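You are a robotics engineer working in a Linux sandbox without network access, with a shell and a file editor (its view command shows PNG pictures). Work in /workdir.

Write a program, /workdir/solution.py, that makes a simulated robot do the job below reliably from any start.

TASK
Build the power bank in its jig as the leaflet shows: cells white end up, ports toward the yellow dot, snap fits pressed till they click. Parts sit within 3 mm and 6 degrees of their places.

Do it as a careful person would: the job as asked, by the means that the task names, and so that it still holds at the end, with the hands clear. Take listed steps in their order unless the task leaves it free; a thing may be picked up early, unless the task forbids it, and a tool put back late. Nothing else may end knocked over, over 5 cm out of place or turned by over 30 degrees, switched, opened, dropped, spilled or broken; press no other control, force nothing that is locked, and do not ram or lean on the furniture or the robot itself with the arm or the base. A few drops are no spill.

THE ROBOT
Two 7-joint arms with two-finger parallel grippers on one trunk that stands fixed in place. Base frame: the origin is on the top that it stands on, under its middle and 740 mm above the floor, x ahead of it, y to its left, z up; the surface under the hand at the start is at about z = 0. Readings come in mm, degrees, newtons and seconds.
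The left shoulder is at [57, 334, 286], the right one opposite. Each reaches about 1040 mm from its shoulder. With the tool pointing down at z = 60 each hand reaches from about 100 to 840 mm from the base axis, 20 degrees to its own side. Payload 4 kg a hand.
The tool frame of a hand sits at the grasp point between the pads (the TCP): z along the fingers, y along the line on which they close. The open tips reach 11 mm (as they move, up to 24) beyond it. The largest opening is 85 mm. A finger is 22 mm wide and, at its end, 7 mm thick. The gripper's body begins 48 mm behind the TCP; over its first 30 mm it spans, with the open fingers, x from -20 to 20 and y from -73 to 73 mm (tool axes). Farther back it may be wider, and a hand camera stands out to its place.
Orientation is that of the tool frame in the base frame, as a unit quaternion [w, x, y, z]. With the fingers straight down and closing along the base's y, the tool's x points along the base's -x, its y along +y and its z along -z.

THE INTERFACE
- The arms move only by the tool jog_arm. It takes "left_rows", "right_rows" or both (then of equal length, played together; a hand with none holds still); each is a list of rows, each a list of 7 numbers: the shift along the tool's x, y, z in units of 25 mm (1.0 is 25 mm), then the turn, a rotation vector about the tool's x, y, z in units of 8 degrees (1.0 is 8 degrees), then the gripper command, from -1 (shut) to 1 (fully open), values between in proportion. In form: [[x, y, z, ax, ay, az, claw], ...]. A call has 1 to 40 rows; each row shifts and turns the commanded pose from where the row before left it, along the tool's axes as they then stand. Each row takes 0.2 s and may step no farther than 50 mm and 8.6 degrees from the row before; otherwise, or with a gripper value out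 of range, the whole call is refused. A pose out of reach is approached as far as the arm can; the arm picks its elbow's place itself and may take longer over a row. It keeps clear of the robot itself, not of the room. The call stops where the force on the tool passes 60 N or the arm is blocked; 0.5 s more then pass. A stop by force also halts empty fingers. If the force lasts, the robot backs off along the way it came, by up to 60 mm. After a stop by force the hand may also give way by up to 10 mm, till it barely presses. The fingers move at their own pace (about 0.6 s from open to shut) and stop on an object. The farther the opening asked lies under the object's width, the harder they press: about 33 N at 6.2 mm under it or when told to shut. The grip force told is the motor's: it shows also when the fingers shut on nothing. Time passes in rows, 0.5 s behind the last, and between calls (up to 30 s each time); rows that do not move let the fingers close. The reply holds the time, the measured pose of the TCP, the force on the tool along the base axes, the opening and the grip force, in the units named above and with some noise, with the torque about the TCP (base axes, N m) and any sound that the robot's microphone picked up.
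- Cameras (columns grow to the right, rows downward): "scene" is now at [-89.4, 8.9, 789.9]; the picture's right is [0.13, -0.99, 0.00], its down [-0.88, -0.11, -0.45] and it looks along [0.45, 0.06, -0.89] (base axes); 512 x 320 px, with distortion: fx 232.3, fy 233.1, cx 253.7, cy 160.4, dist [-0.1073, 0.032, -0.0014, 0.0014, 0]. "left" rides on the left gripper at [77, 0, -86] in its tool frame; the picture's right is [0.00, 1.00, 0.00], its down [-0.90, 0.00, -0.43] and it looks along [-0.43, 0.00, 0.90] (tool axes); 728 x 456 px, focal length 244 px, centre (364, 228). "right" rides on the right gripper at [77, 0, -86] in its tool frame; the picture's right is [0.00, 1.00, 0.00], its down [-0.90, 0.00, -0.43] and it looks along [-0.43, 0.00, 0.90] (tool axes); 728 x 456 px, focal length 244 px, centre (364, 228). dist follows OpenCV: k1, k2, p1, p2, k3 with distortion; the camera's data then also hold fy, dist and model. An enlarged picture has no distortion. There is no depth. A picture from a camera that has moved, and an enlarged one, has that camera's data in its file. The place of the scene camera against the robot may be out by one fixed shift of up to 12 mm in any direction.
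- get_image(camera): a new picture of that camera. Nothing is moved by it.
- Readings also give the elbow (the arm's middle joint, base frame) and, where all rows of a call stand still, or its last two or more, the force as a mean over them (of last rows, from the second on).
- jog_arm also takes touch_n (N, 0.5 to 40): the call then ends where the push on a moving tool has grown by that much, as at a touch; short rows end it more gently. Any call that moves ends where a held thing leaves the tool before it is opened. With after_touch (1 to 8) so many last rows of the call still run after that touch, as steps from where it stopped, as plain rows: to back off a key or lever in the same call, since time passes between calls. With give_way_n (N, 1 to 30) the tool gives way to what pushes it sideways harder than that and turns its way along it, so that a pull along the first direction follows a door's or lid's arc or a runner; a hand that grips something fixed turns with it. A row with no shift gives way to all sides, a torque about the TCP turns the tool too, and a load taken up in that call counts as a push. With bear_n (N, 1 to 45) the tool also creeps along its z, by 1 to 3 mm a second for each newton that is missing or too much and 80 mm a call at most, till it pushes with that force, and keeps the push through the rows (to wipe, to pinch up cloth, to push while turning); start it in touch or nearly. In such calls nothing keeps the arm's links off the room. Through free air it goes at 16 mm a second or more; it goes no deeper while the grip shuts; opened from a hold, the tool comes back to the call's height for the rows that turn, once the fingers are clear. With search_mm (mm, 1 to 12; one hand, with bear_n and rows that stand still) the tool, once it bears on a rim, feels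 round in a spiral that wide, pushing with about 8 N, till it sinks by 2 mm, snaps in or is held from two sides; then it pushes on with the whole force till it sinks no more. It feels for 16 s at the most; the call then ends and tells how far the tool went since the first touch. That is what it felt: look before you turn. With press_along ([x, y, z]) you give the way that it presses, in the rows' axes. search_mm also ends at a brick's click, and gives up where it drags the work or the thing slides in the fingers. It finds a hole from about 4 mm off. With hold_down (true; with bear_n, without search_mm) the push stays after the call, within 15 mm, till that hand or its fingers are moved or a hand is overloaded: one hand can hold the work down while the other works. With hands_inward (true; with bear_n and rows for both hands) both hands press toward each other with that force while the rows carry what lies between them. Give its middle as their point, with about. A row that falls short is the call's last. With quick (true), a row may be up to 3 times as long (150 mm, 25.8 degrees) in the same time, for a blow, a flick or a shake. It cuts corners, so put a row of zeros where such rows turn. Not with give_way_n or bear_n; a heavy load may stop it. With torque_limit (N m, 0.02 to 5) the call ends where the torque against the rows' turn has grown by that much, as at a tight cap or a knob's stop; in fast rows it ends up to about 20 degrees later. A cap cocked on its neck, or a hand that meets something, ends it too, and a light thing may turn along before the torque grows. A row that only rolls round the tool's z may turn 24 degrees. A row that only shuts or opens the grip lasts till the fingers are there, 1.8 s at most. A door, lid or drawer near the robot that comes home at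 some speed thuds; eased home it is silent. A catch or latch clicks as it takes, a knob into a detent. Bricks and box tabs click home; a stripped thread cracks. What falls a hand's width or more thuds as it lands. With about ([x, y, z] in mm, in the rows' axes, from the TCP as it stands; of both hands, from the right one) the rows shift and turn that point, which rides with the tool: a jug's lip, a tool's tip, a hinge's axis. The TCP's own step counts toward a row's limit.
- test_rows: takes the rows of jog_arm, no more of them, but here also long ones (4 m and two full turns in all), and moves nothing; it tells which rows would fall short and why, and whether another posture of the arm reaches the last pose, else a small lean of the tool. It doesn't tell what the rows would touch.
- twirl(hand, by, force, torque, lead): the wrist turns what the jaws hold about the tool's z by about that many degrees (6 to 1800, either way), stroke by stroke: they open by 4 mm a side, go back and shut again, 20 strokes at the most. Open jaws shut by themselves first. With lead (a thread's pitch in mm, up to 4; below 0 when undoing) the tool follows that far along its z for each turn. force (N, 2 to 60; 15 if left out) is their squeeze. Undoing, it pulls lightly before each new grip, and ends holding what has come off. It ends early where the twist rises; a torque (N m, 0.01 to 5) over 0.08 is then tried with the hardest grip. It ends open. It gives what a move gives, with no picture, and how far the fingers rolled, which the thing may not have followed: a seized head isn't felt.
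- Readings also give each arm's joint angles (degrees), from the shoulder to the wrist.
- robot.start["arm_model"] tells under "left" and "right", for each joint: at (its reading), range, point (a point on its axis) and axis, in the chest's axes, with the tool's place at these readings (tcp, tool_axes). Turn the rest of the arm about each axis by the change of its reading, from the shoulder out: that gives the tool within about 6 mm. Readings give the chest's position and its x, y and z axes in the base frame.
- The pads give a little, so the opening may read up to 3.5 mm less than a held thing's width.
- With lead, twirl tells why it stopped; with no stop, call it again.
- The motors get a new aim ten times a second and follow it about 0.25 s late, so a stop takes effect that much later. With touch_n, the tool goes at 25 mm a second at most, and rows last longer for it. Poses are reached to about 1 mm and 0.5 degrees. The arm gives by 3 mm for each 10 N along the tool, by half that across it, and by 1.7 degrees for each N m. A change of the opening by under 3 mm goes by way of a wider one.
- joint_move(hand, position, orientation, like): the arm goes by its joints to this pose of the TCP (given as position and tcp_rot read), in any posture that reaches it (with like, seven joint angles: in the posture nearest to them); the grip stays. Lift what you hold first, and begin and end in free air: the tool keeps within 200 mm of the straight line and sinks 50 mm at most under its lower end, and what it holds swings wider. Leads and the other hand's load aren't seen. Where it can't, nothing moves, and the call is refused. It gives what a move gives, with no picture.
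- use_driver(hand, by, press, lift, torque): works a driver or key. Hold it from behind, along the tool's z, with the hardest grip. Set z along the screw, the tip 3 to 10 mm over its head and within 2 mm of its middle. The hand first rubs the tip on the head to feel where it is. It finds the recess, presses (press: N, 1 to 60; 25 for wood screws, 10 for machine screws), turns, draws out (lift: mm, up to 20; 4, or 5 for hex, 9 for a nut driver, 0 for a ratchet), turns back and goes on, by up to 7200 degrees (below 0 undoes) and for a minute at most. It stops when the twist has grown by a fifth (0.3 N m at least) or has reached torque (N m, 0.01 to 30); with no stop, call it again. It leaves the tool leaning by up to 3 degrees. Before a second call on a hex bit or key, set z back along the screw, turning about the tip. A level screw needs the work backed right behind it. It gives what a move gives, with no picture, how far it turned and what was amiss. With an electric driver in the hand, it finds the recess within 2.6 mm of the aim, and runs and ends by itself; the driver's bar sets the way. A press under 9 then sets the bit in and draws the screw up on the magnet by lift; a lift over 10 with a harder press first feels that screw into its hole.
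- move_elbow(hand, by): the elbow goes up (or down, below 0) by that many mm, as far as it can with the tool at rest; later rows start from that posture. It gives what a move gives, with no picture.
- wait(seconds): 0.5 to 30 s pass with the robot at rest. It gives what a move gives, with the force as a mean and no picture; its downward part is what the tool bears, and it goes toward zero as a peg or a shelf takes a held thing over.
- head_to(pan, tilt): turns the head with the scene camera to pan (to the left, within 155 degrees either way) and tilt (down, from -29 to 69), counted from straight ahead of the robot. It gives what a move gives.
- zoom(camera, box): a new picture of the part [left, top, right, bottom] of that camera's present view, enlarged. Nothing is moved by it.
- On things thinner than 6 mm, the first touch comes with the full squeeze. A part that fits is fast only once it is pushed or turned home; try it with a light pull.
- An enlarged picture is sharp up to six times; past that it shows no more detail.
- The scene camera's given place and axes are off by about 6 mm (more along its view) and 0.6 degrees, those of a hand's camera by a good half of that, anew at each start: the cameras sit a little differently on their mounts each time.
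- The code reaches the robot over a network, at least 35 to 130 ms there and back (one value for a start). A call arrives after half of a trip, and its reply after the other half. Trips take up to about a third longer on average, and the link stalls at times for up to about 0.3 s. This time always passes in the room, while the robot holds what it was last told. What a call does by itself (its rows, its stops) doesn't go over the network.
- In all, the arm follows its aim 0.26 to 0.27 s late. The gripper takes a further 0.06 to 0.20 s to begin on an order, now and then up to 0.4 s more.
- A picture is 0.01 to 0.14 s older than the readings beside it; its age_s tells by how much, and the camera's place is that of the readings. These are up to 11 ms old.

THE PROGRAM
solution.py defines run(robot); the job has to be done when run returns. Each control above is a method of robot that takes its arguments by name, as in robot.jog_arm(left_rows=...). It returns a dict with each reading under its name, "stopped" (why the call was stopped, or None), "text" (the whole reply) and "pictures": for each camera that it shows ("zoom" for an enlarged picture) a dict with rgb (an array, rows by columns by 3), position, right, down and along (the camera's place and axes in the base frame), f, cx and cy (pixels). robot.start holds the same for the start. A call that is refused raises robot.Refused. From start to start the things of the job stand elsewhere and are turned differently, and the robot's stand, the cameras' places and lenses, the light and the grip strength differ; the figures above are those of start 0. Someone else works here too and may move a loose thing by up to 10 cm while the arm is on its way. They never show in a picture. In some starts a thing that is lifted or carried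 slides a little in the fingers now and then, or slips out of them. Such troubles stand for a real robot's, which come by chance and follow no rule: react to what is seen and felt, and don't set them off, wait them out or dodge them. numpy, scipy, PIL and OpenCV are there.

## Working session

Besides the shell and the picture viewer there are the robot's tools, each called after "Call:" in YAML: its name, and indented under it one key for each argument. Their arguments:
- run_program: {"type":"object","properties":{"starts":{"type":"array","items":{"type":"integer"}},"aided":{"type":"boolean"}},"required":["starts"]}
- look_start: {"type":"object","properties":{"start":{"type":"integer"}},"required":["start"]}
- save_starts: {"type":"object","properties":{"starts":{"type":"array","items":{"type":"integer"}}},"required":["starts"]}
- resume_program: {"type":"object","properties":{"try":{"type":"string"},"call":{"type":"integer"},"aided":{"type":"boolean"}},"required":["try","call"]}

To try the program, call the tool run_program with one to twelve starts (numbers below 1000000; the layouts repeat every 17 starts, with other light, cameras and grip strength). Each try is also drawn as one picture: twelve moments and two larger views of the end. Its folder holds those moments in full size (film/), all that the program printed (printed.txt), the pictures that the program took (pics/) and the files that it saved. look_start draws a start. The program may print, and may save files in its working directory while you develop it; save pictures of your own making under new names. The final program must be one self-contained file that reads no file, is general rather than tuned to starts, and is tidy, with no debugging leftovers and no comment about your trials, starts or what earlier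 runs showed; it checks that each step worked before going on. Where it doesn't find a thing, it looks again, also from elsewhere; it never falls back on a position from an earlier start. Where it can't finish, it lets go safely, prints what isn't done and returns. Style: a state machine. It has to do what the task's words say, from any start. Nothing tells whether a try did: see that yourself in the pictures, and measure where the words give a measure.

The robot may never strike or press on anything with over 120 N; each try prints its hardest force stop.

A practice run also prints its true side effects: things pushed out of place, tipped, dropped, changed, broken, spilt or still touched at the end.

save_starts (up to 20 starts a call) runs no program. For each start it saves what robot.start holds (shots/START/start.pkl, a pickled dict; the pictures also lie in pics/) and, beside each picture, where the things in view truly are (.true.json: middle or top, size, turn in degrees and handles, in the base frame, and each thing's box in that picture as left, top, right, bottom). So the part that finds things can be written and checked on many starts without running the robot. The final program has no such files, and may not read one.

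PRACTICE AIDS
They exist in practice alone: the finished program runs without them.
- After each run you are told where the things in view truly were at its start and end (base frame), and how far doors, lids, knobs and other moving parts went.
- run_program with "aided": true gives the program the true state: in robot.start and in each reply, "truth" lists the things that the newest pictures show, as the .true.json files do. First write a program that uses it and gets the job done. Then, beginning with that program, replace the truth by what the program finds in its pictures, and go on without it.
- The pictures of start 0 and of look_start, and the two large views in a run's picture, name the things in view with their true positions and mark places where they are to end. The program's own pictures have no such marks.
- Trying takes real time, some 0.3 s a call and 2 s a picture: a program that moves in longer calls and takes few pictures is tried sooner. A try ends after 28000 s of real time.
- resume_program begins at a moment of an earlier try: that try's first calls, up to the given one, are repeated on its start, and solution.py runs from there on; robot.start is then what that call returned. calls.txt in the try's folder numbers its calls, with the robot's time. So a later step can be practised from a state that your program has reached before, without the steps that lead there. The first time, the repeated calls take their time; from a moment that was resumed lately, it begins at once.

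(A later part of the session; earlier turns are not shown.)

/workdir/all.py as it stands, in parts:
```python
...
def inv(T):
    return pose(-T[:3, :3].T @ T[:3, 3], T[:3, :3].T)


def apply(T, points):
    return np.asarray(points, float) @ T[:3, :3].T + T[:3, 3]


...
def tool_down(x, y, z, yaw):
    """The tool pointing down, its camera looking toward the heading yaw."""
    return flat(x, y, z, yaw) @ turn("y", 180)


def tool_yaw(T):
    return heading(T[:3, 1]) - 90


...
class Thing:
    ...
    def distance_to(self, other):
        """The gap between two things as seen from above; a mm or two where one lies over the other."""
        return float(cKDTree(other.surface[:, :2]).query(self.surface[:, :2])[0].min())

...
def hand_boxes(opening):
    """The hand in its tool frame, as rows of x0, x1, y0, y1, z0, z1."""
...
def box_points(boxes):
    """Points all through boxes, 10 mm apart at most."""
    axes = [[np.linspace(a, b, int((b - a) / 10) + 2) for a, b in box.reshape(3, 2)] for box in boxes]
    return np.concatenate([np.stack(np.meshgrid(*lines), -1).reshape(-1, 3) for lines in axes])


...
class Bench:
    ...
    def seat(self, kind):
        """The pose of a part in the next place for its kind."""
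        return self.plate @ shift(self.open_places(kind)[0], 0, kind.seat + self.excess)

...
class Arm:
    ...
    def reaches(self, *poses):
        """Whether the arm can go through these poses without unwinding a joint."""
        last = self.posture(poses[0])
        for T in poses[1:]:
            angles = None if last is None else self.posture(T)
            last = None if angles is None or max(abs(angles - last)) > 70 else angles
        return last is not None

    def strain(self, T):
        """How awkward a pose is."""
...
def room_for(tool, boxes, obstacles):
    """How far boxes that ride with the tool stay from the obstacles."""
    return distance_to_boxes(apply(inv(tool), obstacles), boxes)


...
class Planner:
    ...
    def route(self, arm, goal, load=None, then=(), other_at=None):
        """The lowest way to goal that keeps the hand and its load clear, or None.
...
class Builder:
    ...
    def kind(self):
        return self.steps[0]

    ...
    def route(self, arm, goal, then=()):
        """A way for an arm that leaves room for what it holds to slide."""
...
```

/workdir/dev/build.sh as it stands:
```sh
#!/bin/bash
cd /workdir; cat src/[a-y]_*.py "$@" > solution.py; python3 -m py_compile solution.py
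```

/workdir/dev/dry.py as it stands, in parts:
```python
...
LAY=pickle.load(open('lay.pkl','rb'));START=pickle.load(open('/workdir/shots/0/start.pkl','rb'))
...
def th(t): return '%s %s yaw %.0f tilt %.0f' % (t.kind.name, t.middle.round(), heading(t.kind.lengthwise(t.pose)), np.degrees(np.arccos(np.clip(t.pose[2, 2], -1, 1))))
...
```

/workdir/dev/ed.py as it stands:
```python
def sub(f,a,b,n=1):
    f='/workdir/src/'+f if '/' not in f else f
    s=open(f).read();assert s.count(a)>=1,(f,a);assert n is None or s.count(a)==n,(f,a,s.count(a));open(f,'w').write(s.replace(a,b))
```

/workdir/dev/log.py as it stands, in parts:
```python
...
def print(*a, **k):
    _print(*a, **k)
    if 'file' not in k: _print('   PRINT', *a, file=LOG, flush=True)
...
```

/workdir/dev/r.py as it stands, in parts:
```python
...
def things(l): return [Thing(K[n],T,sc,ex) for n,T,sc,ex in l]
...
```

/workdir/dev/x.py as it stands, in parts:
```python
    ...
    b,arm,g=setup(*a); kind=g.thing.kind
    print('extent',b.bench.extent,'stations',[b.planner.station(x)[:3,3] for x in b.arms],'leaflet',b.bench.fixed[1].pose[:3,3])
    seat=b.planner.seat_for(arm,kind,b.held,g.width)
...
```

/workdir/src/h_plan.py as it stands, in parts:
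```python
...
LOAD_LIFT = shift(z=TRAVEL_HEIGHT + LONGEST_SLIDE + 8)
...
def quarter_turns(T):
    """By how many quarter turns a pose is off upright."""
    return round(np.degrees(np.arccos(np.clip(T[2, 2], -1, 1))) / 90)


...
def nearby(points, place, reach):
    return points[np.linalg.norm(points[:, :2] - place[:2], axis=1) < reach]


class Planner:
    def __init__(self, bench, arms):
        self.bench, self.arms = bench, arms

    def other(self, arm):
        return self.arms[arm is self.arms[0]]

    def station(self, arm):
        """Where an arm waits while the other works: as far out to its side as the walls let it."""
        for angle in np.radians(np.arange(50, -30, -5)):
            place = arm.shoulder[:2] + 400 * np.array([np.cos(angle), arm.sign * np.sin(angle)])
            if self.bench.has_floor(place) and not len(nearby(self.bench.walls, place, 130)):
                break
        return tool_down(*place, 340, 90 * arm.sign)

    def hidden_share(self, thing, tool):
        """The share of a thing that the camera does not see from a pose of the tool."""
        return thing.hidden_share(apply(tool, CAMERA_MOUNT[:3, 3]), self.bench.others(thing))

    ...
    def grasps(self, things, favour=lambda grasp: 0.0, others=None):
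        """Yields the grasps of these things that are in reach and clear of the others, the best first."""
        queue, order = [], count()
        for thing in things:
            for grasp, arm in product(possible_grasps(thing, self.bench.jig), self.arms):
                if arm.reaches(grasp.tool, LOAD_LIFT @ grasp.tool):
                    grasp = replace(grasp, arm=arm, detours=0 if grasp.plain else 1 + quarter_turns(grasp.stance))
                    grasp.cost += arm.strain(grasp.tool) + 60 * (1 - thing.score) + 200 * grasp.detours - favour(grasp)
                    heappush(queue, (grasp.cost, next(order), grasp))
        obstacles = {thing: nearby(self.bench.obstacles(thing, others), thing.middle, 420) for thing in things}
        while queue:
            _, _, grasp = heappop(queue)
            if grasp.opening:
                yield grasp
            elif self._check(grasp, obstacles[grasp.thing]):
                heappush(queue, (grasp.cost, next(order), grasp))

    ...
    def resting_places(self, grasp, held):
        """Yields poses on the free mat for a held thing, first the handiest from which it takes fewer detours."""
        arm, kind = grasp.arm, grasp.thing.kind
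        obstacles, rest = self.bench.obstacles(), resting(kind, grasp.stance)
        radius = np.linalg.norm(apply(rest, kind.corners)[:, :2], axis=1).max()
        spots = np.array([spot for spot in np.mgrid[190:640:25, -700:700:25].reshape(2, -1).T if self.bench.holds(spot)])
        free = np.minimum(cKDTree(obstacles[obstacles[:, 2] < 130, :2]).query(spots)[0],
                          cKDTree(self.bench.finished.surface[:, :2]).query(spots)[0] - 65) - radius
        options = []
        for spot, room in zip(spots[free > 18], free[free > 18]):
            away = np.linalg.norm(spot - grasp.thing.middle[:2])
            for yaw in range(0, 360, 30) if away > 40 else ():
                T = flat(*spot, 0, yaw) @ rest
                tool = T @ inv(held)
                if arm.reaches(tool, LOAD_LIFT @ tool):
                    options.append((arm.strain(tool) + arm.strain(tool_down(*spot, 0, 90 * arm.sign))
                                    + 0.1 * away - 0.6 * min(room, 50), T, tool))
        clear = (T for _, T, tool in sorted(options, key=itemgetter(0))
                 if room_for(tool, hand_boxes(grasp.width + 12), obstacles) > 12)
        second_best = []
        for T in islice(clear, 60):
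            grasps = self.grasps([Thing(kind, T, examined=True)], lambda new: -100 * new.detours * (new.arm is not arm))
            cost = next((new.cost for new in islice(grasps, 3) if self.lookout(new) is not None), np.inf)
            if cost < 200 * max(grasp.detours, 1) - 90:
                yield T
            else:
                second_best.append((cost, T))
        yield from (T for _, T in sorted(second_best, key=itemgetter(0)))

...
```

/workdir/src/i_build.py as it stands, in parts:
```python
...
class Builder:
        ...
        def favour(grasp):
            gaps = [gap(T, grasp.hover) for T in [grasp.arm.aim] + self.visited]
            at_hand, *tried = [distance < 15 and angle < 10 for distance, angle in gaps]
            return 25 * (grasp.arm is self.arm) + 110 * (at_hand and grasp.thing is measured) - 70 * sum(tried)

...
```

```bash
cd /workdir/dev; cat >> x.py <<'E'
op=Planner._lifted
other=b.planner.other(arm); print('other at',other.aim[:3,3],other.width, 'goal',tool[:3,3],tool_yaw(tool),'start yaw',tool_yaw(arm.aim))
oh=apply(other.aim, box_points(hand_boxes(other.width) + (-20, 20) * 3))
def prof(s,poses,*k):
    P=op(s,poses,*k)
    print([int(T[2,3]) for T in P],'other',[int(room_for(T,hand_boxes(7),oh)) for T in P][:8],'leaf',min(int(room_for(T,hand_boxes(7),b.bench.leaflet.surface)) for T in P),'reach',arm.reaches(*P[1:]));return P
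Planner._lifted=prof
b.route(arm,tool,(seat@inv(b.held),))
print(hand_boxes(7))
E
timeout 300 python3 x.py | tail -32; grep -n "CHOOSE charge" -A12 ../runs/033_start115/log.txt | head -60
```

```text
[65.72 62.94 -1.81 48.6   1.14 67.81 94.05] [66.36 62.88  0.   48.65 -0.61 67.81 94.88] 671.2019423686369
extent [ 740.   -519.98  790.02] stations [array([317.12, 636.32, 340.  ]), array([ 458.48, -364.96,  340.  ])] leaflet [540.08 130.02   0.  ]
False 0.4860692024230957
other at [ 458.48 -364.96  340.  ] 85.2 goal [380.08 161.02 144.97] -89.99766064585587 start yaw 18.990241951972692
[142, 142, 144, 144, 144, 144, 144, 144, 144, 144, 144, 144, 144, 144, 143, 143, 143, 143, 143, 143, 143, 143, 148, 148, 152, 152, 152, 152, 152, 152, 152, 152, 152] other [0, 0, 0, 0, 0, 0, 0, 0] leaf 18 reach True
[142, 142, 142, 142, 144, 144, 144, 144, 144, 142, 142, 142, 143, 143, 143, 143, 143, 143, 143, 152, 152, 152, 152, 152, 152, 152, 152, 152, 152, 152, 152, 152, 152] other [0, 0, 0, 12, 18, 18, 18, 18] leaf 18 reach True
[142, 142, 142, 142, 142, 142, 142, 142, 142, 142, 142, 142, 142, 142, 141, 141, 148, 148, 148, 148, 148, 148, 148, 148, 148, 148, 148, 152, 152, 152, 152, 152, 152] other [0, 0, 18, 18, 18, 18, 18, 18] leaf 18 reach True
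[142, 142, 142, 142, 144, 144, 144, 144, 144, 144, 144, 144, 144, 144, 144, 143, 143, 143, 143, 143, 143, 143, 143, 143, 143, 143, 148, 152, 152, 152, 152, 152, 152] other [0, 0, 0, 0, 0, 0, 0, 0] leaf 18 reach True
[142, 142, 142, 144, 144, 144, 144, 144, 144, 144, 145, 146, 147, 147, 148, 148, 149, 149, 149, 150, 150, 150, 150, 150, 150, 152, 152, 152, 152, 152, 152, 152, 152] other [0, 0, 0, 0, 0, 0, 0, 0] leaf 18 reach True
[142, 142, 142, 142, 144, 144, 144, 144, 143, 144, 145, 146, 147, 147, 148, 148, 149, 149, 149, 150, 152, 152, 152, 152, 152, 152, 152, 152, 152, 152, 152, 152, 152] other [0, 0, 0, 11, 18, 18, 18, 18] leaf 18 reach True
[142, 142, 142, 142, 142, 142, 142, 142, 143, 144, 145, 146, 147, 147, 148, 148, 149, 149, 149, 150, 150, 150, 150, 150, 150, 149, 149, 149, 152, 152, 152, 152, 152] other [0, 0, 18, 18, 18, 18, 18, 18] leaf 18 reach True
[142, 142, 142, 142, 142, 144, 144, 144, 144, 144, 145, 146, 147, 147, 148, 148, 149, 149, 149, 150, 150, 150, 150, 150, 150, 149, 149, 149, 148, 152, 152, 152, 152] other [0, 0, 0, 0, 0, 0, 0, 0] leaf 18 reach True
[202, 204, 205, 207, 209, 210, 212, 213, 214, 215, 216, 216, 217, 217, 218, 218, 218, 218, 218, 218, 217, 217, 216, 215, 215, 213, 212, 211, 209, 208, 206, 204, 202] other [0, 0, 0, 0, 0, 0, 0, 0] leaf 18 reach True
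[202, 204, 205, 207, 209, 210, 212, 213, 214, 215, 216, 216, 217, 217, 218, 218, 218, 218, 218, 218, 217, 217, 216, 215, 215, 213, 212, 211, 209, 208, 206, 204, 202] other [0, 0, 0, 9, 17, 18, 18, 18] leaf 18 reach True
[202, 204, 205, 207, 209, 210, 212, 213, 214, 215, 216, 216, 217, 217, 218, 218, 218, 218, 218, 218, 217, 217, 216, 215, 215, 213, 212, 211, 209, 208, 206, 204, 202] other [0, 0, 18, 18, 18, 18, 18, 18] leaf 18 reach True
[202, 204, 205, 207, 209, 210, 212, 213, 214, 215, 216, 216, 217, 217, 218, 218, 218, 218, 218, 218, 217, 217, 216, 215, 215, 213, 212, 211, 209, 208, 206, 204, 202] other [0, 0, 0, 0, 0, 0, 0, 0] leaf 18 reach True
[[ -11.     11.      3.5    10.5   -13.73   24.27]
 [ -11.     11.      3.5    17.5   -17.73   17.77]
 [ -16.     16.      3.5    23.5   -21.73  -10.73]
 [ -18.     18.      3.5    36.5   -60.    -15.73]
 [ -20.     20.      3.5    48.5   -60.    -33.73]
 [ -11.     11.    -10.5    -3.5   -13.73   24.27]
 [ -11.     11.    -17.5    -3.5   -17.73   17.77]
 [ -16.     16.    -23.5    -3.5   -21.73  -10.73]
 [ -18.     18.    -36.5    -3.5   -60.    -15.73]
 [ -20.     20.    -48.5    -3.5   -60.    -33.73]
 [ -20.     20.    -73.     73.   -100.    -48.  ]
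 [ -40.     40.    -42.     42.   -220.    -98.  ]
 [ -57.    -20.    -16.     16.   -125.    -83.  ]
 [  60.    101.    -15.     15.   -130.    -82.  ]
 [  30.     82.    -48.     48.   -180.   -134.  ]
 [ -52.     52.    -52.     52.   -360.   -220.  ]]
480:CHOOSE charge board@8 t=505 real=661 cpu=43
481-     #359 506.8 l jog_a n=1  [379.7 130.3 135.7] w 18.4 F [0.1 0.2 0.1]   
482-     #360 507.6 l joint n=0  [370.1 122.  135. ] w 18.4 F [-1.  -0.1 -0.2]   ('Q', [33, 22, -1, 115, 1, 43, 60])
483-     #361 508.8 l joint n=0  [361.7  76.7 139.5] w 18.4 F [-0.8 -0.3  0.6]   ('Q', [41, 24, 1, 111, 0, 45, 67])
484-     #362 510.1 l joint n=0  [351.6 -20.3 132.1] w 18.4 F [ 1.1  0.  -0.1]   ('Q', [48, 31, -2, 99, 2, 50, 76])
485-     #363 511.7 l joint n=0  [ 331.2 -146.9  130.8] w 18.4 F [ 0.3  0.1 -1. ]   ('Q', [59, 42, -2, 79, 1, 59, 87])
486-     #364 513.2 l joint n=0  [ 316.1 -208.1  129.1] w 18.4 F [ 0.8 -0.5  0.3]   ('Q', [63, 48, -2, 67, 2, 65, 91])
487-     #365 514.4 l joint n=0  [ 309.7 -246.4  128. ] w 18.4 F [-0.1 -0.2 -0.3]   ('Q', [66, 52, -1, 57, 1, 71, 93])
488-     #367 515.2 l jog_a n=1  [ 310.  -246.4  127.5] w 18.4 F [-0.1 -0.2  0.2]   
489-   grasp left charge board [ 354.5 -277.8    6.5] yaw -160.5 tilt 0.0 lvl 0.0 s 0.95 tool [ 325.28 -288.19   28.27] yaw 19 lean -0 open 19 w 7.0 detours 0 cost 1157
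490-EXAMINE charge board@8 t=515 real=674 cpu=43
491-     view 49
492-   update 0.2s  
--
499:CHOOSE charge board@8 t=519 real=682 cpu=46
500-   grasp left charge board [ 355.2 -275.7   17.5] yaw -161.0 tilt 0.9 lvl 10.3 s 0.86 tool [ 326.01 -285.46   39.53] yaw 19 lean 1 open 19 w 7.0 detours 0 cost 61
501-TAKE charge board@8 t=519 real=682 cpu=46
502-     #373 522.5 l jog_a n=1  [ 326.1 -283.7   88.4] w 18.4 F [ 0.   0.4 -1. ]   
503-     #374 523.5 l jog_a n=2  [ 326.3 -286.2   55.7] w 18.4 F [-0.2  0.1  0.8]   
504-     #375 524.4 l joint n=0  [ 325.9 -285.2   56. ] w 18.4 F [-0.2  0.6 -0.2]   ('Q', [66, 63, -2, 48, 1, 68, 94])
505-     #376 526.1 l jog_a n=6 {'touch_n': 5} [ 324.7 -285.4   39.4] w 18.4 F [ 0.1  0.5 -0.3]   
506-     #377 527.7 l jog_a n=2  [ 325.2 -285.5   39.9] w 7.0 F [-0.3  0.3  1.6]   
507-     #378 528.9 l jog_a n=3 {'touch_n': 8} [ 326.2 -285.2   53.6] w 7.0 F [ 0.2 -0.4 -0.8]   
508-CARRY charge board@8 t=529 real=696 cpu=46
509-   goal [380.08 130.02  97.2 ] tool z 125.37
510-DETOUR charge board@8 t=529 real=696 cpu=47
511-   PRINT DETOUR: there is no free spot for the charge board
```

```bash
cd /workdir/dev; grep -n "station" ../src/*.py dry.py r.py | cut -c1-190; cat ed.py; cat r.py
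```

```text
../src/h_plan.py:127:    def station(self, arm):
../src/i_build.py:91:        """Whether an empty hand has a way to goal once the other is at its station."""
../src/i_build.py:92:        return self.planner.route(arm, goal, other_at=self.planner.station(self.planner.other(arm))) is not None
../src/i_build.py:95:        """Sends the other arm to its station, or else up."""
../src/i_build.py:97:            station = self.planner.station(other)
../src/i_build.py:98:            if other is not arm and gap(other.aim, station)[0] > 20:
../src/i_build.py:99:                self.arm, way = other, self.route(other, station)
../src/i_build.py:358:        self.travel(taker, self.planner.station(taker))
../src/i_build.py:380:        self.travel(giver, self.planner.station(giver))
dry.py:167:    for a in b.arms: T=b.planner.station(a);W.T[a],W.q[a],W.w[a]=T,a.posture(T),30.;a.aim=T;a.opening=30.
r.py:20:    for a in b.arms: put(a,b.planner.station(a))
def sub(f,a,b,n=1):
    f='/workdir/src/'+f if '/' not in f else f
    s=open(f).read();assert s.count(a)>=1,(f,a);assert n is None or s.count(a)==n,(f,a,s.count(a));open(f,'w').write(s.replace(a,b))
from dv import *
K={k.name:k for k in LEAFLET_STEPS+FIXTURES+(JIG,LEAFLET,PILLAR)}
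class Run:
    def __init__(s,name):
        f=glob.glob('/workdir/runs/*%s*/data.pkl'%name)[-1];s.V,s.C=pickle.load(open(f,'rb'))[:2]
        s.err={d['side']:d['err'] for d in s.V}
    def view(s,n):
        d=s.V[n];pic={**d['pic'],'rgb':cv2.imdecode(d['pic']['rgb'],1)}
        return View(pic,d['tcp'],d['w'],s.err[d['side']],d['hue'])
def things(l): return [Thing(K[n],T,sc,ex) for n,T,sc,ex in l]
class Fake:
    class Refused(Exception): pass
    n=0
    def test_rows(s,**k): Fake.n+=1;return {'text':'every row is in reach'}
def builder(R,case,layout):
    th=things(R.C[case][2]);V=[R.view(n) for n,d in enumerate(R.V) if d['state']=='survey' and d['tcp'][2]>350 and d['call']]
    up=Bench.update;Bench.update=lambda *a:None;B=Bench(th[0],V);Bench.update=up
    rest=th[5:];B.built=[t for t in rest if t.score==1.0 and not t.examined];B.loose=[t for t in rest if t not in B.built]
    f=Fake();f.start=pickle.load(open(f'/workdir/shots/{layout}/start.pkl','rb'));b=Builder(f);b.bench=B;b.planner=Planner(B,b.arms);b.steps=b.steps[len(B.built):]
    for a in b.arms: put(a,b.planner.station(a))
    return b
def put(a,T,q=None):
    a.aim=T;a.readings[a.side+'_joint angles']=a.posture(T) if q is None else q
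    x,y,z,w=Rotation.from_matrix(T[:3,:3]).as_quat();a.readings[a.side+'_position']=T[:3,3];a.readings[a.side+'_tcp_rot']=[w,x,y,z]
def dls(a,q,goal,step=8):
    """min-norm prediction of a jog"""
    start=a.tool_at(q);n=int(max(gap(start,goal)[0]/step,1))+1;q=q.astype(float).copy()
    for k in range(1,n+1):
        T=blend(start,goal,k/n)
        for it in range(2):
            F=a.tool_at(q);err=lambda A,B:np.r_[B[:3,3]-A[:3,3],A[:3,:3]@rotvec(inv(A)@B)*5]
            J=np.array([err(F,a.tool_at(q+.1*e))*10 for e in np.eye(7)]).T
            q+=J.T@np.linalg.solve(J@J.T+1e-3*np.eye(6),err(F,T))
    return q
```

```bash
cd /workdir/dev; pkill -f "dry.py fallen"; python3 - <<'E'
from ed import sub
sub('h_plan.py','''        self.bench, self.arms = bench, arms

''','''        self.bench, self.arms = bench, arms
        self.stations = {arm: self._station(arm) for arm in arms}

''')
sub('h_plan.py','def station(self, arm):','def _station(self, arm):')
sub('h_plan.py','''    def hidden_share(self, thing, tool):''','''    def effort(self, arm, tool):
        """How awkward it is to take or leave a load at a pose, above all close to where the other hand waits."""
        if not arm.reaches(tool, LOAD_LIFT @ tool):
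            return np.inf
        hand = apply(tool, [(0, 0, z) for z in (0, -150, -300)])
        return arm.strain(tool) + 300 * bool(len(nearby(hand, self.stations[self.other(arm)][:3, 3], 230)))

    def hidden_share(self, thing, tool):''')
sub('h_plan.py','''                if arm.reaches(grasp.tool, LOAD_LIFT @ grasp.tool):
                    grasp = replace(grasp, arm=arm, detours=0 if grasp.plain else 1 + quarter_turns(grasp.stance))
                    grasp.cost += arm.strain(grasp.tool) + 60 * (1 - thing.score) + 200 * grasp.detours - favour(grasp)
''','''                effort = self.effort(arm, grasp.tool)
                if effort < np.inf:
                    grasp = replace(grasp, arm=arm, detours=0 if grasp.plain else 1 + quarter_turns(grasp.stance))
                    grasp.cost += effort + 60 * (1 - thing.score) + 200 * grasp.detours - favour(grasp)
''')
sub('h_plan.py','''                if arm.reaches(tool, LOAD_LIFT @ tool):
                    options.append((arm.strain(tool) + arm.strain(tool_down(*spot, 0, 90 * arm.sign))
''','''                effort = self.effort(arm, tool)
                if effort < np.inf:
                    options.append((effort + arm.strain(tool_down(*spot, 0, 90 * arm.sign))
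''')
sub('i_build.py','self.planner.station(self.planner.other(arm))','self.planner.stations[self.planner.other(arm)]')
sub('i_build.py','self.planner.station(other)','self.planner.stations[other]')
sub('i_build.py','self.planner.station(taker)','self.planner.stations[taker]')
sub('i_build.py','self.planner.station(giver)','self.planner.stations[giver]')
sub('/workdir/dev/dry.py','b.planner.station(a)','b.planner.stations[a]')
sub('/workdir/dev/r.py','b.planner.station(a)','b.planner.stations[a]')
E
sed -i 's/b.planner.station(x)/b.planner.stations[x]/' x.py; cat dv.py | head -20
(timeout 1500 python3 dry.py full "range(0,34,2)" > /tmp/full_a.txt 2>&1 &) ; (timeout 1500 python3 dry.py full "range(1,34,2)" > /tmp/full_b.txt 2>&1 &); sleep 420; cat /tmp/full_a.txt /tmp/full_b.txt
```

```text
import sys,glob,pickle,os
sys.path.insert(0,'/workdir/dev')
exec(compile(''.join(open(f).read() for f in sorted(glob.glob('/workdir/src/[a-y]_*.py'))),'/workdir/all.py','exec'))
open('/workdir/all.py','w').write(''.join(open(f).read() for f in sorted(glob.glob('/workdir/src/[a-y]_*.py'))))
np.set_printoptions(precision=2,suppress=True,linewidth=170)
PAL=np.array([(110,150,110),(70,100,70),(255,255,255),(170,170,170),(0,0,0),(70,90,200),(160,0,220),(230,0,0),(0,200,200),(0,100,0),(255,255,0),(255,140,0),(140,90,40)],np.uint8)
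def grid(ims,c,fn='/tmp/m.png',sc=1):
    ims=[np.ascontiguousarray(i) for i in ims]
    h=max(i.shape[0] for i in ims);w=max(i.shape[1] for i in ims)
    ims=[cv2.copyMakeBorder(i,0,h-i.shape[0],0,w-i.shape[1],0) for i in ims]
    while len(ims)%c: ims.append(ims[0]*0)
    o=np.vstack([np.hstack(ims[i:i+c]) for i in range(0,len(ims),c)])[...,::-1]
    cv2.imwrite(fn,cv2.resize(o,None,fx=sc,fy=sc,interpolation=cv2.INTER_AREA) if sc!=1 else o)

def draw(im,kind,T,v,col=(255,0,0),cover=()):
    P,D=visible_edges(kind,T,v,cover)
    for u,w in v.project(apply(T,P)): cv2.circle(im,(int((u-.5)*8),int((w-.5)*8)),6,col,-1,cv2.LINE_AA,3)
    return im
def img(v,g=.75): return ((v.rgb/255)**g*255).astype(np.uint8).copy()
0 ok full t=479 cpu=26 ex 18 det 1 ho 0 se 0 tr 0 
2 ok full t=573 cpu=31 ex 20 det 2 ho 0 se 0 tr 0 ['arms']
4 ok full t=457 cpu=26 ex 17 det 0 ho 0 se 0 tr 0 
6 ok full t=451 cpu=25 ex 17 det 0 ho 0 se 0 tr 0 
8 ok full t=516 cpu=32 ex 18 det 1 ho 0 se 0 tr 0 
10 ok full t=510 cpu=32 ex 19 det 1 ho 0 se 0 tr 0 
12 ok full t=473 cpu=28 ex 18 det 1 ho 0 se 0 tr 0 ['pole']
14 ok full t=482 cpu=26 ex 18 det 1 ho 0 se 0 tr 0 
16 ok full t=490 cpu=27 ex 18 det 1 ho 0 se 0 tr 0 ['arms']
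18 ok full t=513 cpu=32 ex 18 det 1 ho 0 se 0 tr 0 
20 ok full t=503 cpu=32 ex 18 det 1 ho 0 se 0 tr 0 
22 ok full t=469 cpu=23 ex 17 det 0 ho 0 se 0 tr 0 
24 FAIL full t=447 cpu=46 ex 11 det 0 ho 0 se 21 tr 0 
1 ok full t=555 cpu=33 ex 19 det 2 ho 0 se 0 tr 0 
3 ok full t=456 cpu=33 ex 18 det 0 ho 0 se 0 tr 0 
5 ok full t=466 cpu=24 ex 17 det 0 ho 0 se 0 tr 0 
7 FAIL full t=444 cpu=50 ex 11 det 0 ho 0 se 21 tr 0 
9 ok full t=499 cpu=24 ex 18 det 1 ho 0 se 0 tr 0 
11 ok full t=481 cpu=23 ex 18 det 1 ho 0 se 0 tr 0 
13 ok full t=510 cpu=35 ex 21 det 1 ho 0 se 0 tr 0 
15 ok full t=461 cpu=25 ex 18 det 1 ho 0 se 0 tr 0 ['arms']
17 ok full t=466 cpu=26 ex 18 det 1 ho 0 se 0 tr 0 ['arms']
19 ok full t=556 cpu=27 ex 19 det 1 ho 0 se 0 tr 0 ['arms']
21 ok full t=458 cpu=25 ex 17 det 0 ho 0 se 0 tr 0 
23 ok full t=474 cpu=24 ex 17 det 0 ho 0 se 0 tr 0 
25 ok full t=540 cpu=26 ex 18 det 1 ho 0 se 0 tr 0 
```

```bash
cd /workdir/dev; pkill -f "dry.py full"; (timeout 300 python3 dry.py full 7 > /tmp/v7.txt &) ; timeout 300 python3 dry.py full 2 > /tmp/v2.txt; sleep 20; grep -v "^ *[0-9]* \(examine\|take\|carry\|insert\|advance\)" /tmp/v7.txt | cut -c1-200 | sed -n 15,34p; grep -B4 '!!' /tmp/v2.txt | cut -c1-200 | head -40
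```

```text
  261 take -> CARRY cpu 0.1 
  269 carry -> INSERT cpu 0.2 
  273 insert -> ADVANCE cpu 0.1 
  273 advance -> CHOOSE cpu 0.0 
  274 !! arms joint choose left [ 277. -181.  132.] 90
  274 !! arms joint choose left [ 263. -197.  130.] 83
  278 !! arms joint choose left [ 263. -197.  130.] 83
  278 !! arms jog choose left [ 263. -197.  113.] 87
```

```bash
cd /workdir/dev; sleep 10; grep -v "^ *[0-9]* \(examine\|take\|carry\|insert\|advance\)" /tmp/v7.txt | cut -c1-200 | sed -n 17,34p
```

```text
  180 choose -> TAKE cpu 0.2 ('left', 'cell [297. 242.  33.] yaw -1 tilt 0', 'yaw -226 lean -0 w 18 det 0 cost -32')
  206 choose -> EXAMINE cpu 0.3 ('left', 'red cell holder [246. -16.   9.] yaw 159 tilt 0', 'yaw -201 lean -0 w 23 det 0 cost 1')
  208 choose -> TAKE cpu 0.1 ('left', 'red cell holder [247. -16.   9.] yaw 157 tilt 0', 'yaw -203 lean -0 w 23 det 0 cost -37')
  241 choose -> EXAMINE cpu 0.5 ('right', 'charge board [ 237. -291.   18.] yaw -180 tilt 0', 'yaw -180 lean -30 w 7 det 0 cost 90')
  244 choose -> TAKE cpu 0.0 ('right', 'charge board [ 239. -292.   18.] yaw 180 tilt 0', 'yaw -180 lean -30 w 7 det 0 cost 28')
  282 choose -> EXAMINE cpu 2.1 ('left', 'torch reflector [464. 166.   6.] yaw 1 tilt 0', 'yaw -224 lean -0 w 15 det 0 cost 1256')
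  284 choose -> SEARCH cpu 0.9 
  288 search -> CHOOSE cpu 0.2 
  288 choose -> SEARCH cpu 0.9 
  291 search -> CHOOSE cpu 0.1 
  291 choose -> SEARCH cpu 0.9 
  295 search -> CHOOSE cpu 0.2 
  295 choose -> SEARCH cpu 0.9 
  305 search -> CHOOSE cpu 0.4 
  305 choose -> SEARCH cpu 0.9 
  309 search -> CHOOSE cpu 0.2 
  309 choose -> SEARCH cpu 0.9 
  314 search -> CHOOSE cpu 0.2 
```

```bash
cd /workdir/dev; cat > x1.py <<'E'
from dry import *
dump,extent,n=LAY[7];ts=things(dump)
r=[t for t in ts if t.kind.name=='torch reflector']
for t in r: print(th(t),t.score,[(th(o),round(t.distance_to(o)),round(o.score,2)) for o in ts if o is not t and t.distance_to(o)<60])
E
timeout 100 python3 x1.py; grep -n "CHOOSE torch refl" -A14 ../runs/033_start109/log.txt | grep "grasp\|measure" | cut -c1-220; grep -h "reflector" ../shots/7/*/*.true.json ../shots/7/*.true.json 2>/dev/null | head -2 | cut -c1-200
```

```text
torch reflector [465. 164.   6.] yaw 0 tilt 0 0.7430000826120376 [('cell rack [461. 155.  11.] yaw 90 tilt 0', 0, 0.87)]
589-   grasp left torch reflector [ 103.4 -270.5    7.4] yaw 84.0 tilt 90.0 lvl 0.0 s 0.60 tool [ 107.29 -265.12   27.27] yaw -126 lean -30 open 30 w 18.3 detours 2 cost 617
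595-   measure case 45 torch reflector [ 103.4 -270.5    7.4] yaw 84.0 tilt 90.0 lvl 0.0 s 0.60 -> torch reflector [ 106.5 -269.6    5.5] yaw 0.0 tilt 0.0 lvl 0.0 s 0.57 0.5s TRUE [107.0, -270.0, 6.0] yaw -128.0 tilt 0
597-   grasp left torch reflector [ 106.5 -269.6    5.5] yaw 0.0 tilt 0.0 lvl 0.0 s 0.80 tool [ 111.25 -264.88   28.13] yaw -135 lean -30 open 27 w 14.8 detours 0 cost 81
{"time_s": 0.0, "things": [{"name": "purple cell", "centre": [435.0, 290.0, 33.0], "size": [18.0, 18.0, 66.0], "yaw": 176.0, "tilt": 0, "foot_top_z": [0.0, 66.0], "box": [480, 158, 518, 182]}, {"name"
{"time_s": 0.0, "things": [{"name": "purple cell", "centre": [435.0, 290.0, 33.0], "size": [18.0, 18.0, 66.0], "yaw": 176.0, "tilt": 0, "foot_top_z": [0.0, 66.0]}, {"name": "purple cell", "centre": [2
```

```bash
cd /workdir; dev/build.sh dev/log.py; cp -r src dev/src_v8; cd dev; (timeout 3000 sh -c 'python3 dry.py moved "range(0,150)" > /tmp/new_moved.txt; python3 dry.py fallen "range(0,30)" > /tmp/new_fallen.txt' 2>&1 &)
```

```text
(no output)
```

Call:
run_program:
  starts: [129,130,132,133,117,118,119,120]

```text
start 129: the program ran to its end; ended at 906 s after 638 calls; force stops 0; side effects: none; picture: runs/034_start129/film.png
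truly, at the start (base frame, mm): purple cell middle [445.0, 245.0, 33.0], turned -130.0 degrees; purple cell middle [348.0, 35.0, 33.0], turned 136.0 degrees; purple cell middle [400.0, -27.0, 33.0], turned -146.0 degrees; purple cell middle [406.0, 44.0, 33.0], turned -80.0 degrees; purple cell middle [434.0, -204.0, 33.0], turned 137.0 degrees; purple cell middle [484.0, -215.0, 33.0], turned 21.0 degrees; red cell holder middle [216.0, 21.0, 9.0], turned 91.0 degrees; white bottom cap middle [162.0, -151.0, 7.0], turned -96.0 degrees; black cell holder middle [295.0, 219.0, 13.0], turned 96.0 degrees; charge board middle [356.0, -353.0, 7.0], turned -96.0 degrees; torch reflector middle [221.0, -294.0, 6.0], turned 52.0 degrees; teal sleeve middle [523.0, -459.0, 46.0], turned -57.0 degrees; white top cap middle [370.0, -534.0, 5.0], turned 86.0 degrees; orange button middle [487.0, -134.0, 5.0], turned -80.0 degrees; yellow torch lens middle [270.0, -277.0, 5.0], turned -5.0 degrees; dust stopper middle [209.0, -190.0, 7.0], turned 111.0 degrees
truly, at the end (base frame, mm): purple cell middle [380.0, -160.0, 60.0], turned 162.0 degrees; purple cell middle [380.0, -201.0, 60.0], turned 115.0 degrees; purple cell middle [380.0, -181.0, 60.0], turned -168.0 degrees; purple cell middle [380.0, -222.0, 60.0], turned -125.0 degrees; purple cell middle [380.0, -119.0, 60.0], turned -133.0 degrees; purple cell middle [380.0, -139.0, 60.0], turned 89.0 degrees; red cell holder middle [380.0, -170.0, 92.0], turned 90.0 degrees; white bottom cap middle [380.0, -170.0, 19.0], turned -90.0 degrees; black cell holder middle [380.0, -170.0, 35.0], turned 90.0 degrees; charge board middle [380.0, -170.0, 104.0], turned -90.0 degrees; torch reflector middle [380.0, -210.0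, 104.0], turned 142.0 degrees; teal sleeve middle [380.0, -170.0, 65.0], turned 90.0 degrees; white top cap middle [380.0, -170.0, 115.0], turned -90.0 degrees; orange button middle [380.0, -178.0, 120.0], turned -34.0 degrees; yellow torch lens middle [380.0, -210.0, 120.0], turned -5.0 degrees; dust stopper middle [381.0, -128.0, 121.0], turned 90.0 degrees
The power bank is built.

start 130: the program ran to its end; ended at 888 s after 616 calls; force stops 0; side effects: none; picture: runs/034_start130/film.png
truly, at the start (base frame, mm): purple cell middle [374.0, 226.0, 33.0], turned 106.0 degrees; purple cell middle [375.0, 64.0, 33.0], turned 118.0 degrees; purple cell middle [585.0, 84.0, 33.0], turned -146.0 degrees; purple cell middle [510.0, 28.0, 33.0], turned -102.0 degrees; purple cell middle [460.0, 6.0, 37.0], turned 122.0 degrees; purple cell middle [407.0, -320.0, 33.0], turned -170.0 degrees; red cell holder middle [231.0, -168.0, 9.0], turned 55.0 degrees; white bottom cap middle [459.0, -214.0, 7.0], turned -82.0 degrees; black cell holder middle [183.0, 78.0, 13.0], turned 136.0 degrees; charge board middle [368.0, -500.0, 7.0], turned 107.0 degrees; torch reflector middle [471.0, -312.0, 6.0], turned -150.0 degrees; teal sleeve middle [478.0, -423.0, 46.0], turned -93.0 degrees; orange button middle [284.0, -537.0, 5.0], turned -56.0 degrees; yellow torch lens middle [285.0, -268.0, 5.0], turned 64.0 degrees; dust stopper middle [316.0, -393.0, 7.0], turned -49.0 degrees; dust stopper middle [272.0, -451.0, 7.0], turned -169.0 degrees
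truly, at the end (base frame, mm): purple cell middle [380.0, -119.0, 60.0], turned 62.0 degrees; purple cell middle [380.0, -221.0, 60.0], turned 141.0 degrees; purple cell middle [380.0, -139.0, 60.0], turned -145.0 degrees; purple cell middle [380.0, -180.0, 60.0], turned -79.0 degrees; purple cell middle [380.0, -200.0, 60.0], turned 145.0 degrees; purple cell middle [380.0, -160.0, 60.0], turned -102.0 degrees; white bottom cap middle [380.0, -170.0, 19.0], turned -90.0 degrees; charge board middle [380.0, -170.0, 104.0], turned -90.0 degrees; torch reflector middle [380.0, -210.0, 104.0], turned -128.0 degrees; teal sleeve middle [380.0, -170.0, 65.0], turned -90.0 degrees; white top cap middle [380.0, -170.0, 113.0], turned -89.0 degrees; yellow torch lens middle [380.0, -210.0, 118.0], turned 42.0 degrees; dust stopper middle [380.0, -128.0, 119.0], turned 90.0 degrees; dust stopper middle [380.0, -150.0, 119.0], turned -90.0 degrees; board holder leaflet middle [429.0, 650.0, 133.0], turned -90.0 degrees; jaw block middle [190.0, 467.0, 9.0], turned -84.0 degrees
The power bank is built.

start 132: the program ran to its end; ended at 1187 s after 835 calls; force stops 0; side effects: none; picture: runs/034_start132/film.png
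truly, at the start (base frame, mm): purple cell middle [276.0, 351.0, 33.0], turned 97.0 degrees; purple cell middle [460.0, 404.0, 37.0], turned -37.0 degrees; purple cell middle [208.0, 376.0, 33.0], turned -62.0 degrees; purple cell middle [391.0, 235.0, 33.0], turned 157.0 degrees; purple cell middle [302.0, 228.0, 33.0], turned 74.0 degrees; purple cell middle [490.0, 120.0, 33.0], turned 121.0 degrees; red cell holder middle [222.0, 70.0, 9.0], turned -85.0 degrees; white bottom cap middle [544.0, 554.0, 7.0], turned -163.0 degrees; black cell holder middle [173.0, 277.0, 13.0], turned -81.0 degrees; charge board middle [355.0, -276.0, 17.0], turned 19.0 degrees; torch reflector middle [502.0, -136.0, 6.0], turned -167.0 degrees; teal sleeve middle [437.0, -96.0, 46.0], turned -74.0 degrees; white top cap middle [355.0, -287.0, 5.0], turned 149.0 degrees; orange button middle [356.0, -178.0, 5.0], turned -8.0 degrees; yellow torch lens middle [142.0, 76.0, 5.0], turned -7.0 degrees; dust stopper middle [432.0, 108.0, 7.0], turned -53.0 degrees
truly, at the end (base frame, mm): purple cell middle [380.0, 140.0, 60.0], turned -173.0 degrees; purple cell middle [380.0, 181.0, 60.0], turned -14.0 degrees; purple cell middle [380.0, 99.0, 60.0], turned 112.0 degrees; purple cell middle [380.0, 120.0, 60.0], turned 27.0 degrees; purple cell middle [380.0, 79.0, 60.0], turned 76.0 degrees; white bottom cap middle [380.0, 130.0, 19.0], turned 90.0 degrees; charge board middle [380.0, 130.0, 104.0], turned -90.0 degrees; torch reflector middle [380.0, 90.0, 104.0], turned -100.0 degrees; teal sleeve middle [380.0, 130.0, 65.0], turned -90.0 degrees; white top cap middle [380.0, 130.0, 113.0], turned -90.0 degrees; orange button middle [380.0, 122.0, 118.0], turned 37.0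 degrees; dust stopper middle [380.0, 172.0, 119.0], turned -90.0 degrees; dust stopper middle [380.0, 150.0, 119.0], turned 90.0 degrees; jaw block middle [190.0, 767.0, 9.0], turned -84.0 degrees; board holder leaflet middle [429.0, 950.0, 133.0], turned -90.0 degrees; clamp bar middle [100.0, 772.0, 4.0], turned -98.0 degrees
DETOUR: stopped (left hand): the held thing left the tool; the commanded pose is now the measured one
CARRY: stopped (right hand): the held thing left the tool; the commanded pose is now the measured one
INSERT: the dust stopper stops 6.2 mm short of its seat
The power bank is built.

start 133: the program ran to its end; ended at 859 s after 593 calls; force stops 0; side effects: none; picture: runs/034_start133/film.png
truly, at the start (base frame, mm): purple cell middle [217.0, 170.0, 33.0], turned 131.0 degrees; purple cell middle [508.0, 158.0, 33.0], turned 19.0 degrees; purple cell middle [581.0, 122.0, 33.0], turned 19.0 degrees; purple cell middle [153.0, 20.0, 33.0], turned -55.0 degrees; purple cell middle [460.0, 56.0, 37.0], turned 122.0 degrees; purple cell middle [305.0, -186.0, 33.0], turned 24.0 degrees; red cell holder middle [307.0, 193.0, 9.0], turned -135.0 degrees; white bottom cap middle [202.0, -94.0, 7.0], turned 19.0 degrees; black cell holder middle [221.0, 70.0, 13.0], turned -177.0 degrees; charge board middle [333.0, -363.0, 13.0], turned -91.0 degrees; torch reflector middle [443.0, -208.0, 6.0], turned -55.0 degrees; teal sleeve middle [381.0, -531.0, 46.0], turned 118.0 degrees; white top cap middle [462.0, -376.0, 5.0], turned -70.0 degrees; yellow torch lens middle [420.0, -260.0, 5.0], turned 127.0 degrees; dust stopper middle [474.0, -286.0, 7.0], turned 116.0 degrees; power bank leaflet middle [618.0,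 -125.0, 133.0], turned -92.0 degrees
truly, at the end (base frame, mm): purple cell middle [380.0, -171.0, 60.0], turned -26.0 degrees; purple cell middle [380.0, -69.0, 60.0], turned 19.0 degrees; purple cell middle [380.0, -151.0, 60.0], turned 76.0 degrees; red cell holder middle [380.0, -120.0, 92.0], turned 90.0 degrees; charge board middle [380.0, -120.0, 104.0], turned -90.0 degrees; torch reflector middle [380.0, -160.0, 104.0], turned 35.0 degrees; teal sleeve middle [380.0, -120.0, 65.0], turned -90.0 degrees; white top cap middle [380.0, -120.0, 113.0], turned -90.0 degrees; orange button middle [380.0, -128.0, 118.0], turned -171.0 degrees; yellow torch lens middle [380.0, -160.0, 118.0], turned -165.0 degrees; dust stopper middle [380.0, -78.0, 119.0], turned 90.0 degrees; dust stopper middle [380.0, -100.0, 119.0], turned -90.0 degrees; board holder leaflet middle [429.0, 700.0, 133.0], turned -90.0 degrees
The power bank is built.

start 117: the program ran to its end; ended at 810 s after 611 calls; force stops 0; side effects: none; picture: runs/034_start117/film.png
truly, at the start (base frame, mm): purple cell middle [497.0, 408.0, 33.0], turned -154.0 degrees; purple cell middle [654.0, 289.0, 33.0], turned -150.0 degrees; purple cell middle [294.0, 211.0, 33.0], turned 24.0 degrees; purple cell middle [508.0, 244.0, 33.0], turned -51.0 degrees; purple cell middle [430.0, 107.0, 33.0], turned 176.0 degrees; purple cell middle [473.0, 89.0, 33.0], turned -106.0 degrees; red cell holder middle [317.0, 293.0, 9.0], turned -179.0 degrees; white bottom cap middle [98.0, 52.0, 7.0], turned 109.0 degrees; black cell holder middle [297.0, 75.0, 13.0], turned -60.0 degrees; charge board middle [447.0, -59.0, 17.0], turned -143.0 degrees; teal sleeve middle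 [454.0, -313.0, 46.0], turned 146.0 degrees; white top cap middle [443.0, -70.0, 5.0], turned -89.0 degrees; orange button middle [559.0, -220.0, 5.0], turned -35.0 degrees; dust stopper middle [416.0, -168.0, 7.0], turned -142.0 degrees; dust stopper middle [405.0, 161.0, 7.0], turned -6.0 degrees; power bank leaflet middle [634.0, 30.0, 133.0], turned -90.0 degrees
truly, at the end (base frame, mm): purple cell middle [380.0, -1.0, 60.0], turned 115.0 degrees; purple cell middle [380.0, 81.0, 60.0], turned -172.0 degrees; purple cell middle [380.0, 40.0, 60.0], turned -96.0 degrees; purple cell middle [380.0, 20.0, 60.0], turned 130.0 degrees; purple cell middle [380.0, -22.0, 60.0], turned -154.0 degrees; red cell holder middle [380.0, 30.0, 92.0], turned 90.0 degrees; white bottom cap middle [380.0, 30.0, 19.0], turned 90.0 degrees; black cell holder middle [380.0, 30.0, 35.0], turned -90.0 degrees; charge board middle [380.0, 30.0, 104.0], turned -90.0 degrees; teal sleeve middle [380.0, 30.0, 65.0], turned -90.0 degrees; white top cap middle [380.0, 30.0, 113.0], turned -90.0 degrees; dust stopper middle [380.0, 72.0, 119.0], turned -90.0 degrees; dust stopper middle [380.0, 50.0, 119.0], turned -90.0 degrees; board holder leaflet middle [429.0, 850.0, 133.0], turned -90.0 degrees; jaw block middle [190.0, 667.0, 9.0], turned -84.0 degrees
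The power bank is built.

start 118: the program ran to its end; ended at 956 s after 677 calls; force stops 0; side effects: none; picture: runs/034_start118/film.png
truly, at the start (base frame, mm): purple cell middle [402.0, 325.0, 33.0], turned -124.0 degrees; purple cell middle [511.0, 340.0, 33.0], turned 13.0 degrees; purple cell middle [274.0, 245.0, 33.0], turned 51.0 degrees; purple cell middle [460.0, 239.0, 37.0], turned 69.0 degrees; purple cell middle [322.0, 26.0, 33.0], turned -8.0 degrees; purple cell middle [428.0, -92.0, 33.0], turned 131.0 degrees; red cell holder middle [389.0, 210.0, 9.0], turned 70.0 degrees; white bottom cap middle [211.0, 336.0, 7.0], turned 174.0 degrees; black cell holder middle [134.0, 136.0, 13.0], turned -109.0 degrees; charge board middle [354.0, -401.0, 17.0], turned -168.0 degrees; torch reflector middle [457.0, 36.0, 6.0], turned -99.0 degrees; teal sleeve middle [400.0, -207.0, 46.0], turned -149.0 degrees; white top cap middle [375.0, -391.0, 5.0], turned -146.0 degrees; yellow torch lens middle [279.0, -284.0, 5.0], turned 76.0 degrees; dust stopper middle [276.0, 53.0, 7.0], turned 72.0 degrees; power bank leaflet middle [629.0, 45.0, 133.0], turned -89.0 degrees
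truly, at the end (base frame, mm): purple cell middle [380.0, 40.0, 60.0], turned 169.0 degrees; purple cell middle [380.0, 19.0, 60.0], turned -54.0 degrees; purple cell middle [380.0, 60.0, 60.0], turned 1.0 degrees; purple cell middle [380.0, 0.0, 60.0], turned 14.0 degrees; purple cell middle [380.0, -21.0, 60.0], turned 176.0 degrees; red cell holder middle [380.0, 30.0, 92.0], turned 90.0 degrees; white bottom cap middle [380.0, 30.0, 19.0], turned 90.0 degrees; charge board middle [380.0, 30.0, 104.0], turned -90.0 degrees; torch reflector middle [380.0, -10.0, 104.0], turned -143.0 degrees; teal sleeve middle [380.0, 30.0, 65.0], turned -90.0 degrees; white top cap middle [380.0, 30.0, 113.0], turned -90.0 degrees; orange button middle [380.0, 22.0, 118.0], turned 107.0 degrees; yellow torch lens middle [380.0, -10.0, 118.0], turned 76.0 degrees; dust stopper middle [380.0, 72.0, 119.0], turned 90.0 degrees; dust stopper middle [380.0, 50.0, 119.0], turned 90.0 degrees; board holder leaflet middle [429.0, 850.0, 133.0], turned -90.0 degrees
TAKE: the fingers did not shut on the torch reflector
The power bank is built.

start 119: the program ran to its end; ended at 857 s after 611 calls; force stops 0; side effects: none; picture: runs/034_start119/film.png
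truly, at the start (base frame, mm): purple cell middle [404.0, 247.0, 33.0], turned -111.0 degrees; purple cell middle [404.0, 328.0, 33.0], turned -48.0 degrees; purple cell middle [460.0, 272.0, 37.0], turned 16.0 degrees; purple cell middle [460.0, 239.0, 37.0], turned 69.0 degrees; purple cell middle [460.0, 206.0, 37.0], turned 122.0 degrees; purple cell middle [450.0, -8.0, 33.0], turned -141.0 degrees; red cell holder middle [523.0, 441.0, 9.0], turned -44.0 degrees; white bottom cap middle [138.0, 230.0, 7.0], turned -8.0 degrees; black cell holder middle [236.0, 77.0, 13.0], turned 146.0 degrees; charge board middle [175.0, -253.0, 7.0], turned -16.0 degrees; torch reflector middle [441.0, 110.0, 6.0], turned 176.0 degrees; teal sleeve middle [461.0, -252.0, 46.0], turned -103.0 degrees; white top cap middle [184.0, -63.0, 5.0], turned -120.0 degrees; orange button middle [309.0, -360.0, 5.0], turned 168.0 degrees; yellow torch lens middle [387.0, -353.0, 5.0], turned 113.0 degrees; dust stopper middle [383.0, -251.0, 7.0], turned -73.0 degrees
truly, at the end (base frame, mm): purple cell middle [380.0, 20.0, 60.0], turned -179.0 degrees; purple cell middle [380.0, -1.0, 60.0], turned -115.0 degrees; purple cell middle [380.0, 40.0, 60.0], turned 16.0 degrees; purple cell middle [380.0, 61.0, 60.0], turned 69.0 degrees; purple cell middle [380.0, 81.0, 60.0], turned 77.0 degrees; purple cell middle [380.0, -21.0, 60.0], turned -164.0 degrees; red cell holder middle [380.0, 30.0, 92.0], turned -90.0 degrees; white bottom cap middle [380.0, 30.0, 19.0], turned -90.0 degrees; charge board middle [380.0, 30.0, 104.0], turned -90.0 degrees; torch reflector middle [380.0, -10.0, 104.0], turned 86.0 degrees; teal sleeve middle [380.0, 30.0, 65.0], turned -90.0 degrees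; white top cap middle [380.0, 30.0, 113.0], turned -90.0 degrees; orange button middle [380.0, 22.0, 118.0], turned -72.0 degrees; yellow torch lens middle [380.0, -10.0, 118.0], turned -180.0 degrees; dust stopper middle [380.0, 50.0, 119.0], turned -90.0 degrees; dust stopper middle [380.0, 72.0, 119.0], turned -90.0 degrees
TAKE: the fingers did not shut on the red cell holder
The power bank is built.

start 120: the program ran to its end; ended at 868 s after 645 calls; force stops 0; side effects: none; picture: runs/034_start120/film.png
truly, at the start (base frame, mm): purple cell middle [253.0, 265.0, 33.0], turned -141.0 degrees; purple cell middle [552.0, 283.0, 33.0], turned -66.0 degrees; purple cell middle [460.0, 272.0, 37.0], turned 16.0 degrees; purple cell middle [308.0, 126.0, 33.0], turned 11.0 degrees; purple cell middle [460.0, 206.0, 37.0], turned 122.0 degrees; purple cell middle [434.0, 23.0, 33.0], turned -67.0 degrees; red cell holder middle [342.0, 217.0, 9.0], turned 85.0 degrees; white bottom cap middle [149.0, 133.0, 7.0], turned -28.0 degrees; black cell holder middle [421.0, 401.0, 13.0], turned 13.0 degrees; charge board middle [225.0, 21.0, 7.0], turned -15.0 degrees; torch reflector middle [275.0, -46.0, 6.0], turned -59.0 degrees; teal sleeve middle [498.0, -255.0, 46.0], turned 169.0 degrees; white top cap middle [185.0, -113.0, 5.0], turned 20.0 degrees; yellow torch lens middle [365.0, -375.0, 5.0], turned 25.0 degrees; dust stopper middle [329.0, 9.0, 7.0], turned 44.0 degrees; dust stopper middle [303.0, -230.0, 7.0], turned -7.0 degrees
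truly, at the end (base frame, mm): purple cell middle [380.0, 60.0, 60.0], turned -66.0 degrees; purple cell middle [380.0, -1.0, 60.0], turned -29.0 degrees; purple cell middle [380.0, 40.0, 60.0], turned -12.0 degrees; purple cell middle [380.0, 19.0, 60.0], turned 77.0 degrees; purple cell middle [380.0, -22.0, 60.0], turned -104.0 degrees; red cell holder middle [380.0, 30.0, 92.0], turned 90.0 degrees; white bottom cap middle [380.0, 30.0, 19.0], turned -90.0 degrees; black cell holder middle [380.0, 30.0, 35.0], turned -90.0 degrees; charge board middle [380.0, 30.0, 104.0], turned -90.0 degrees; torch reflector middle [380.0, -10.0, 104.0], turned -59.0 degrees; teal sleeve middle [380.0, 30.0, 65.0], turned -90.0 degrees; white top cap middle [380.0, 30.0, 113.0], turned -90.0 degrees; dust stopper middle [380.0, 50.0, 119.0], turned 90.0 degrees; dust stopper middle [380.0, 72.0, 119.0], turned -90.0 degrees; board holder leaflet middle [429.0, 850.0, 133.0], turned -90.0 degrees; jaw block middle [190.0, 667.0, 9.0], turned -84.0 degrees
The power bank is built.
```

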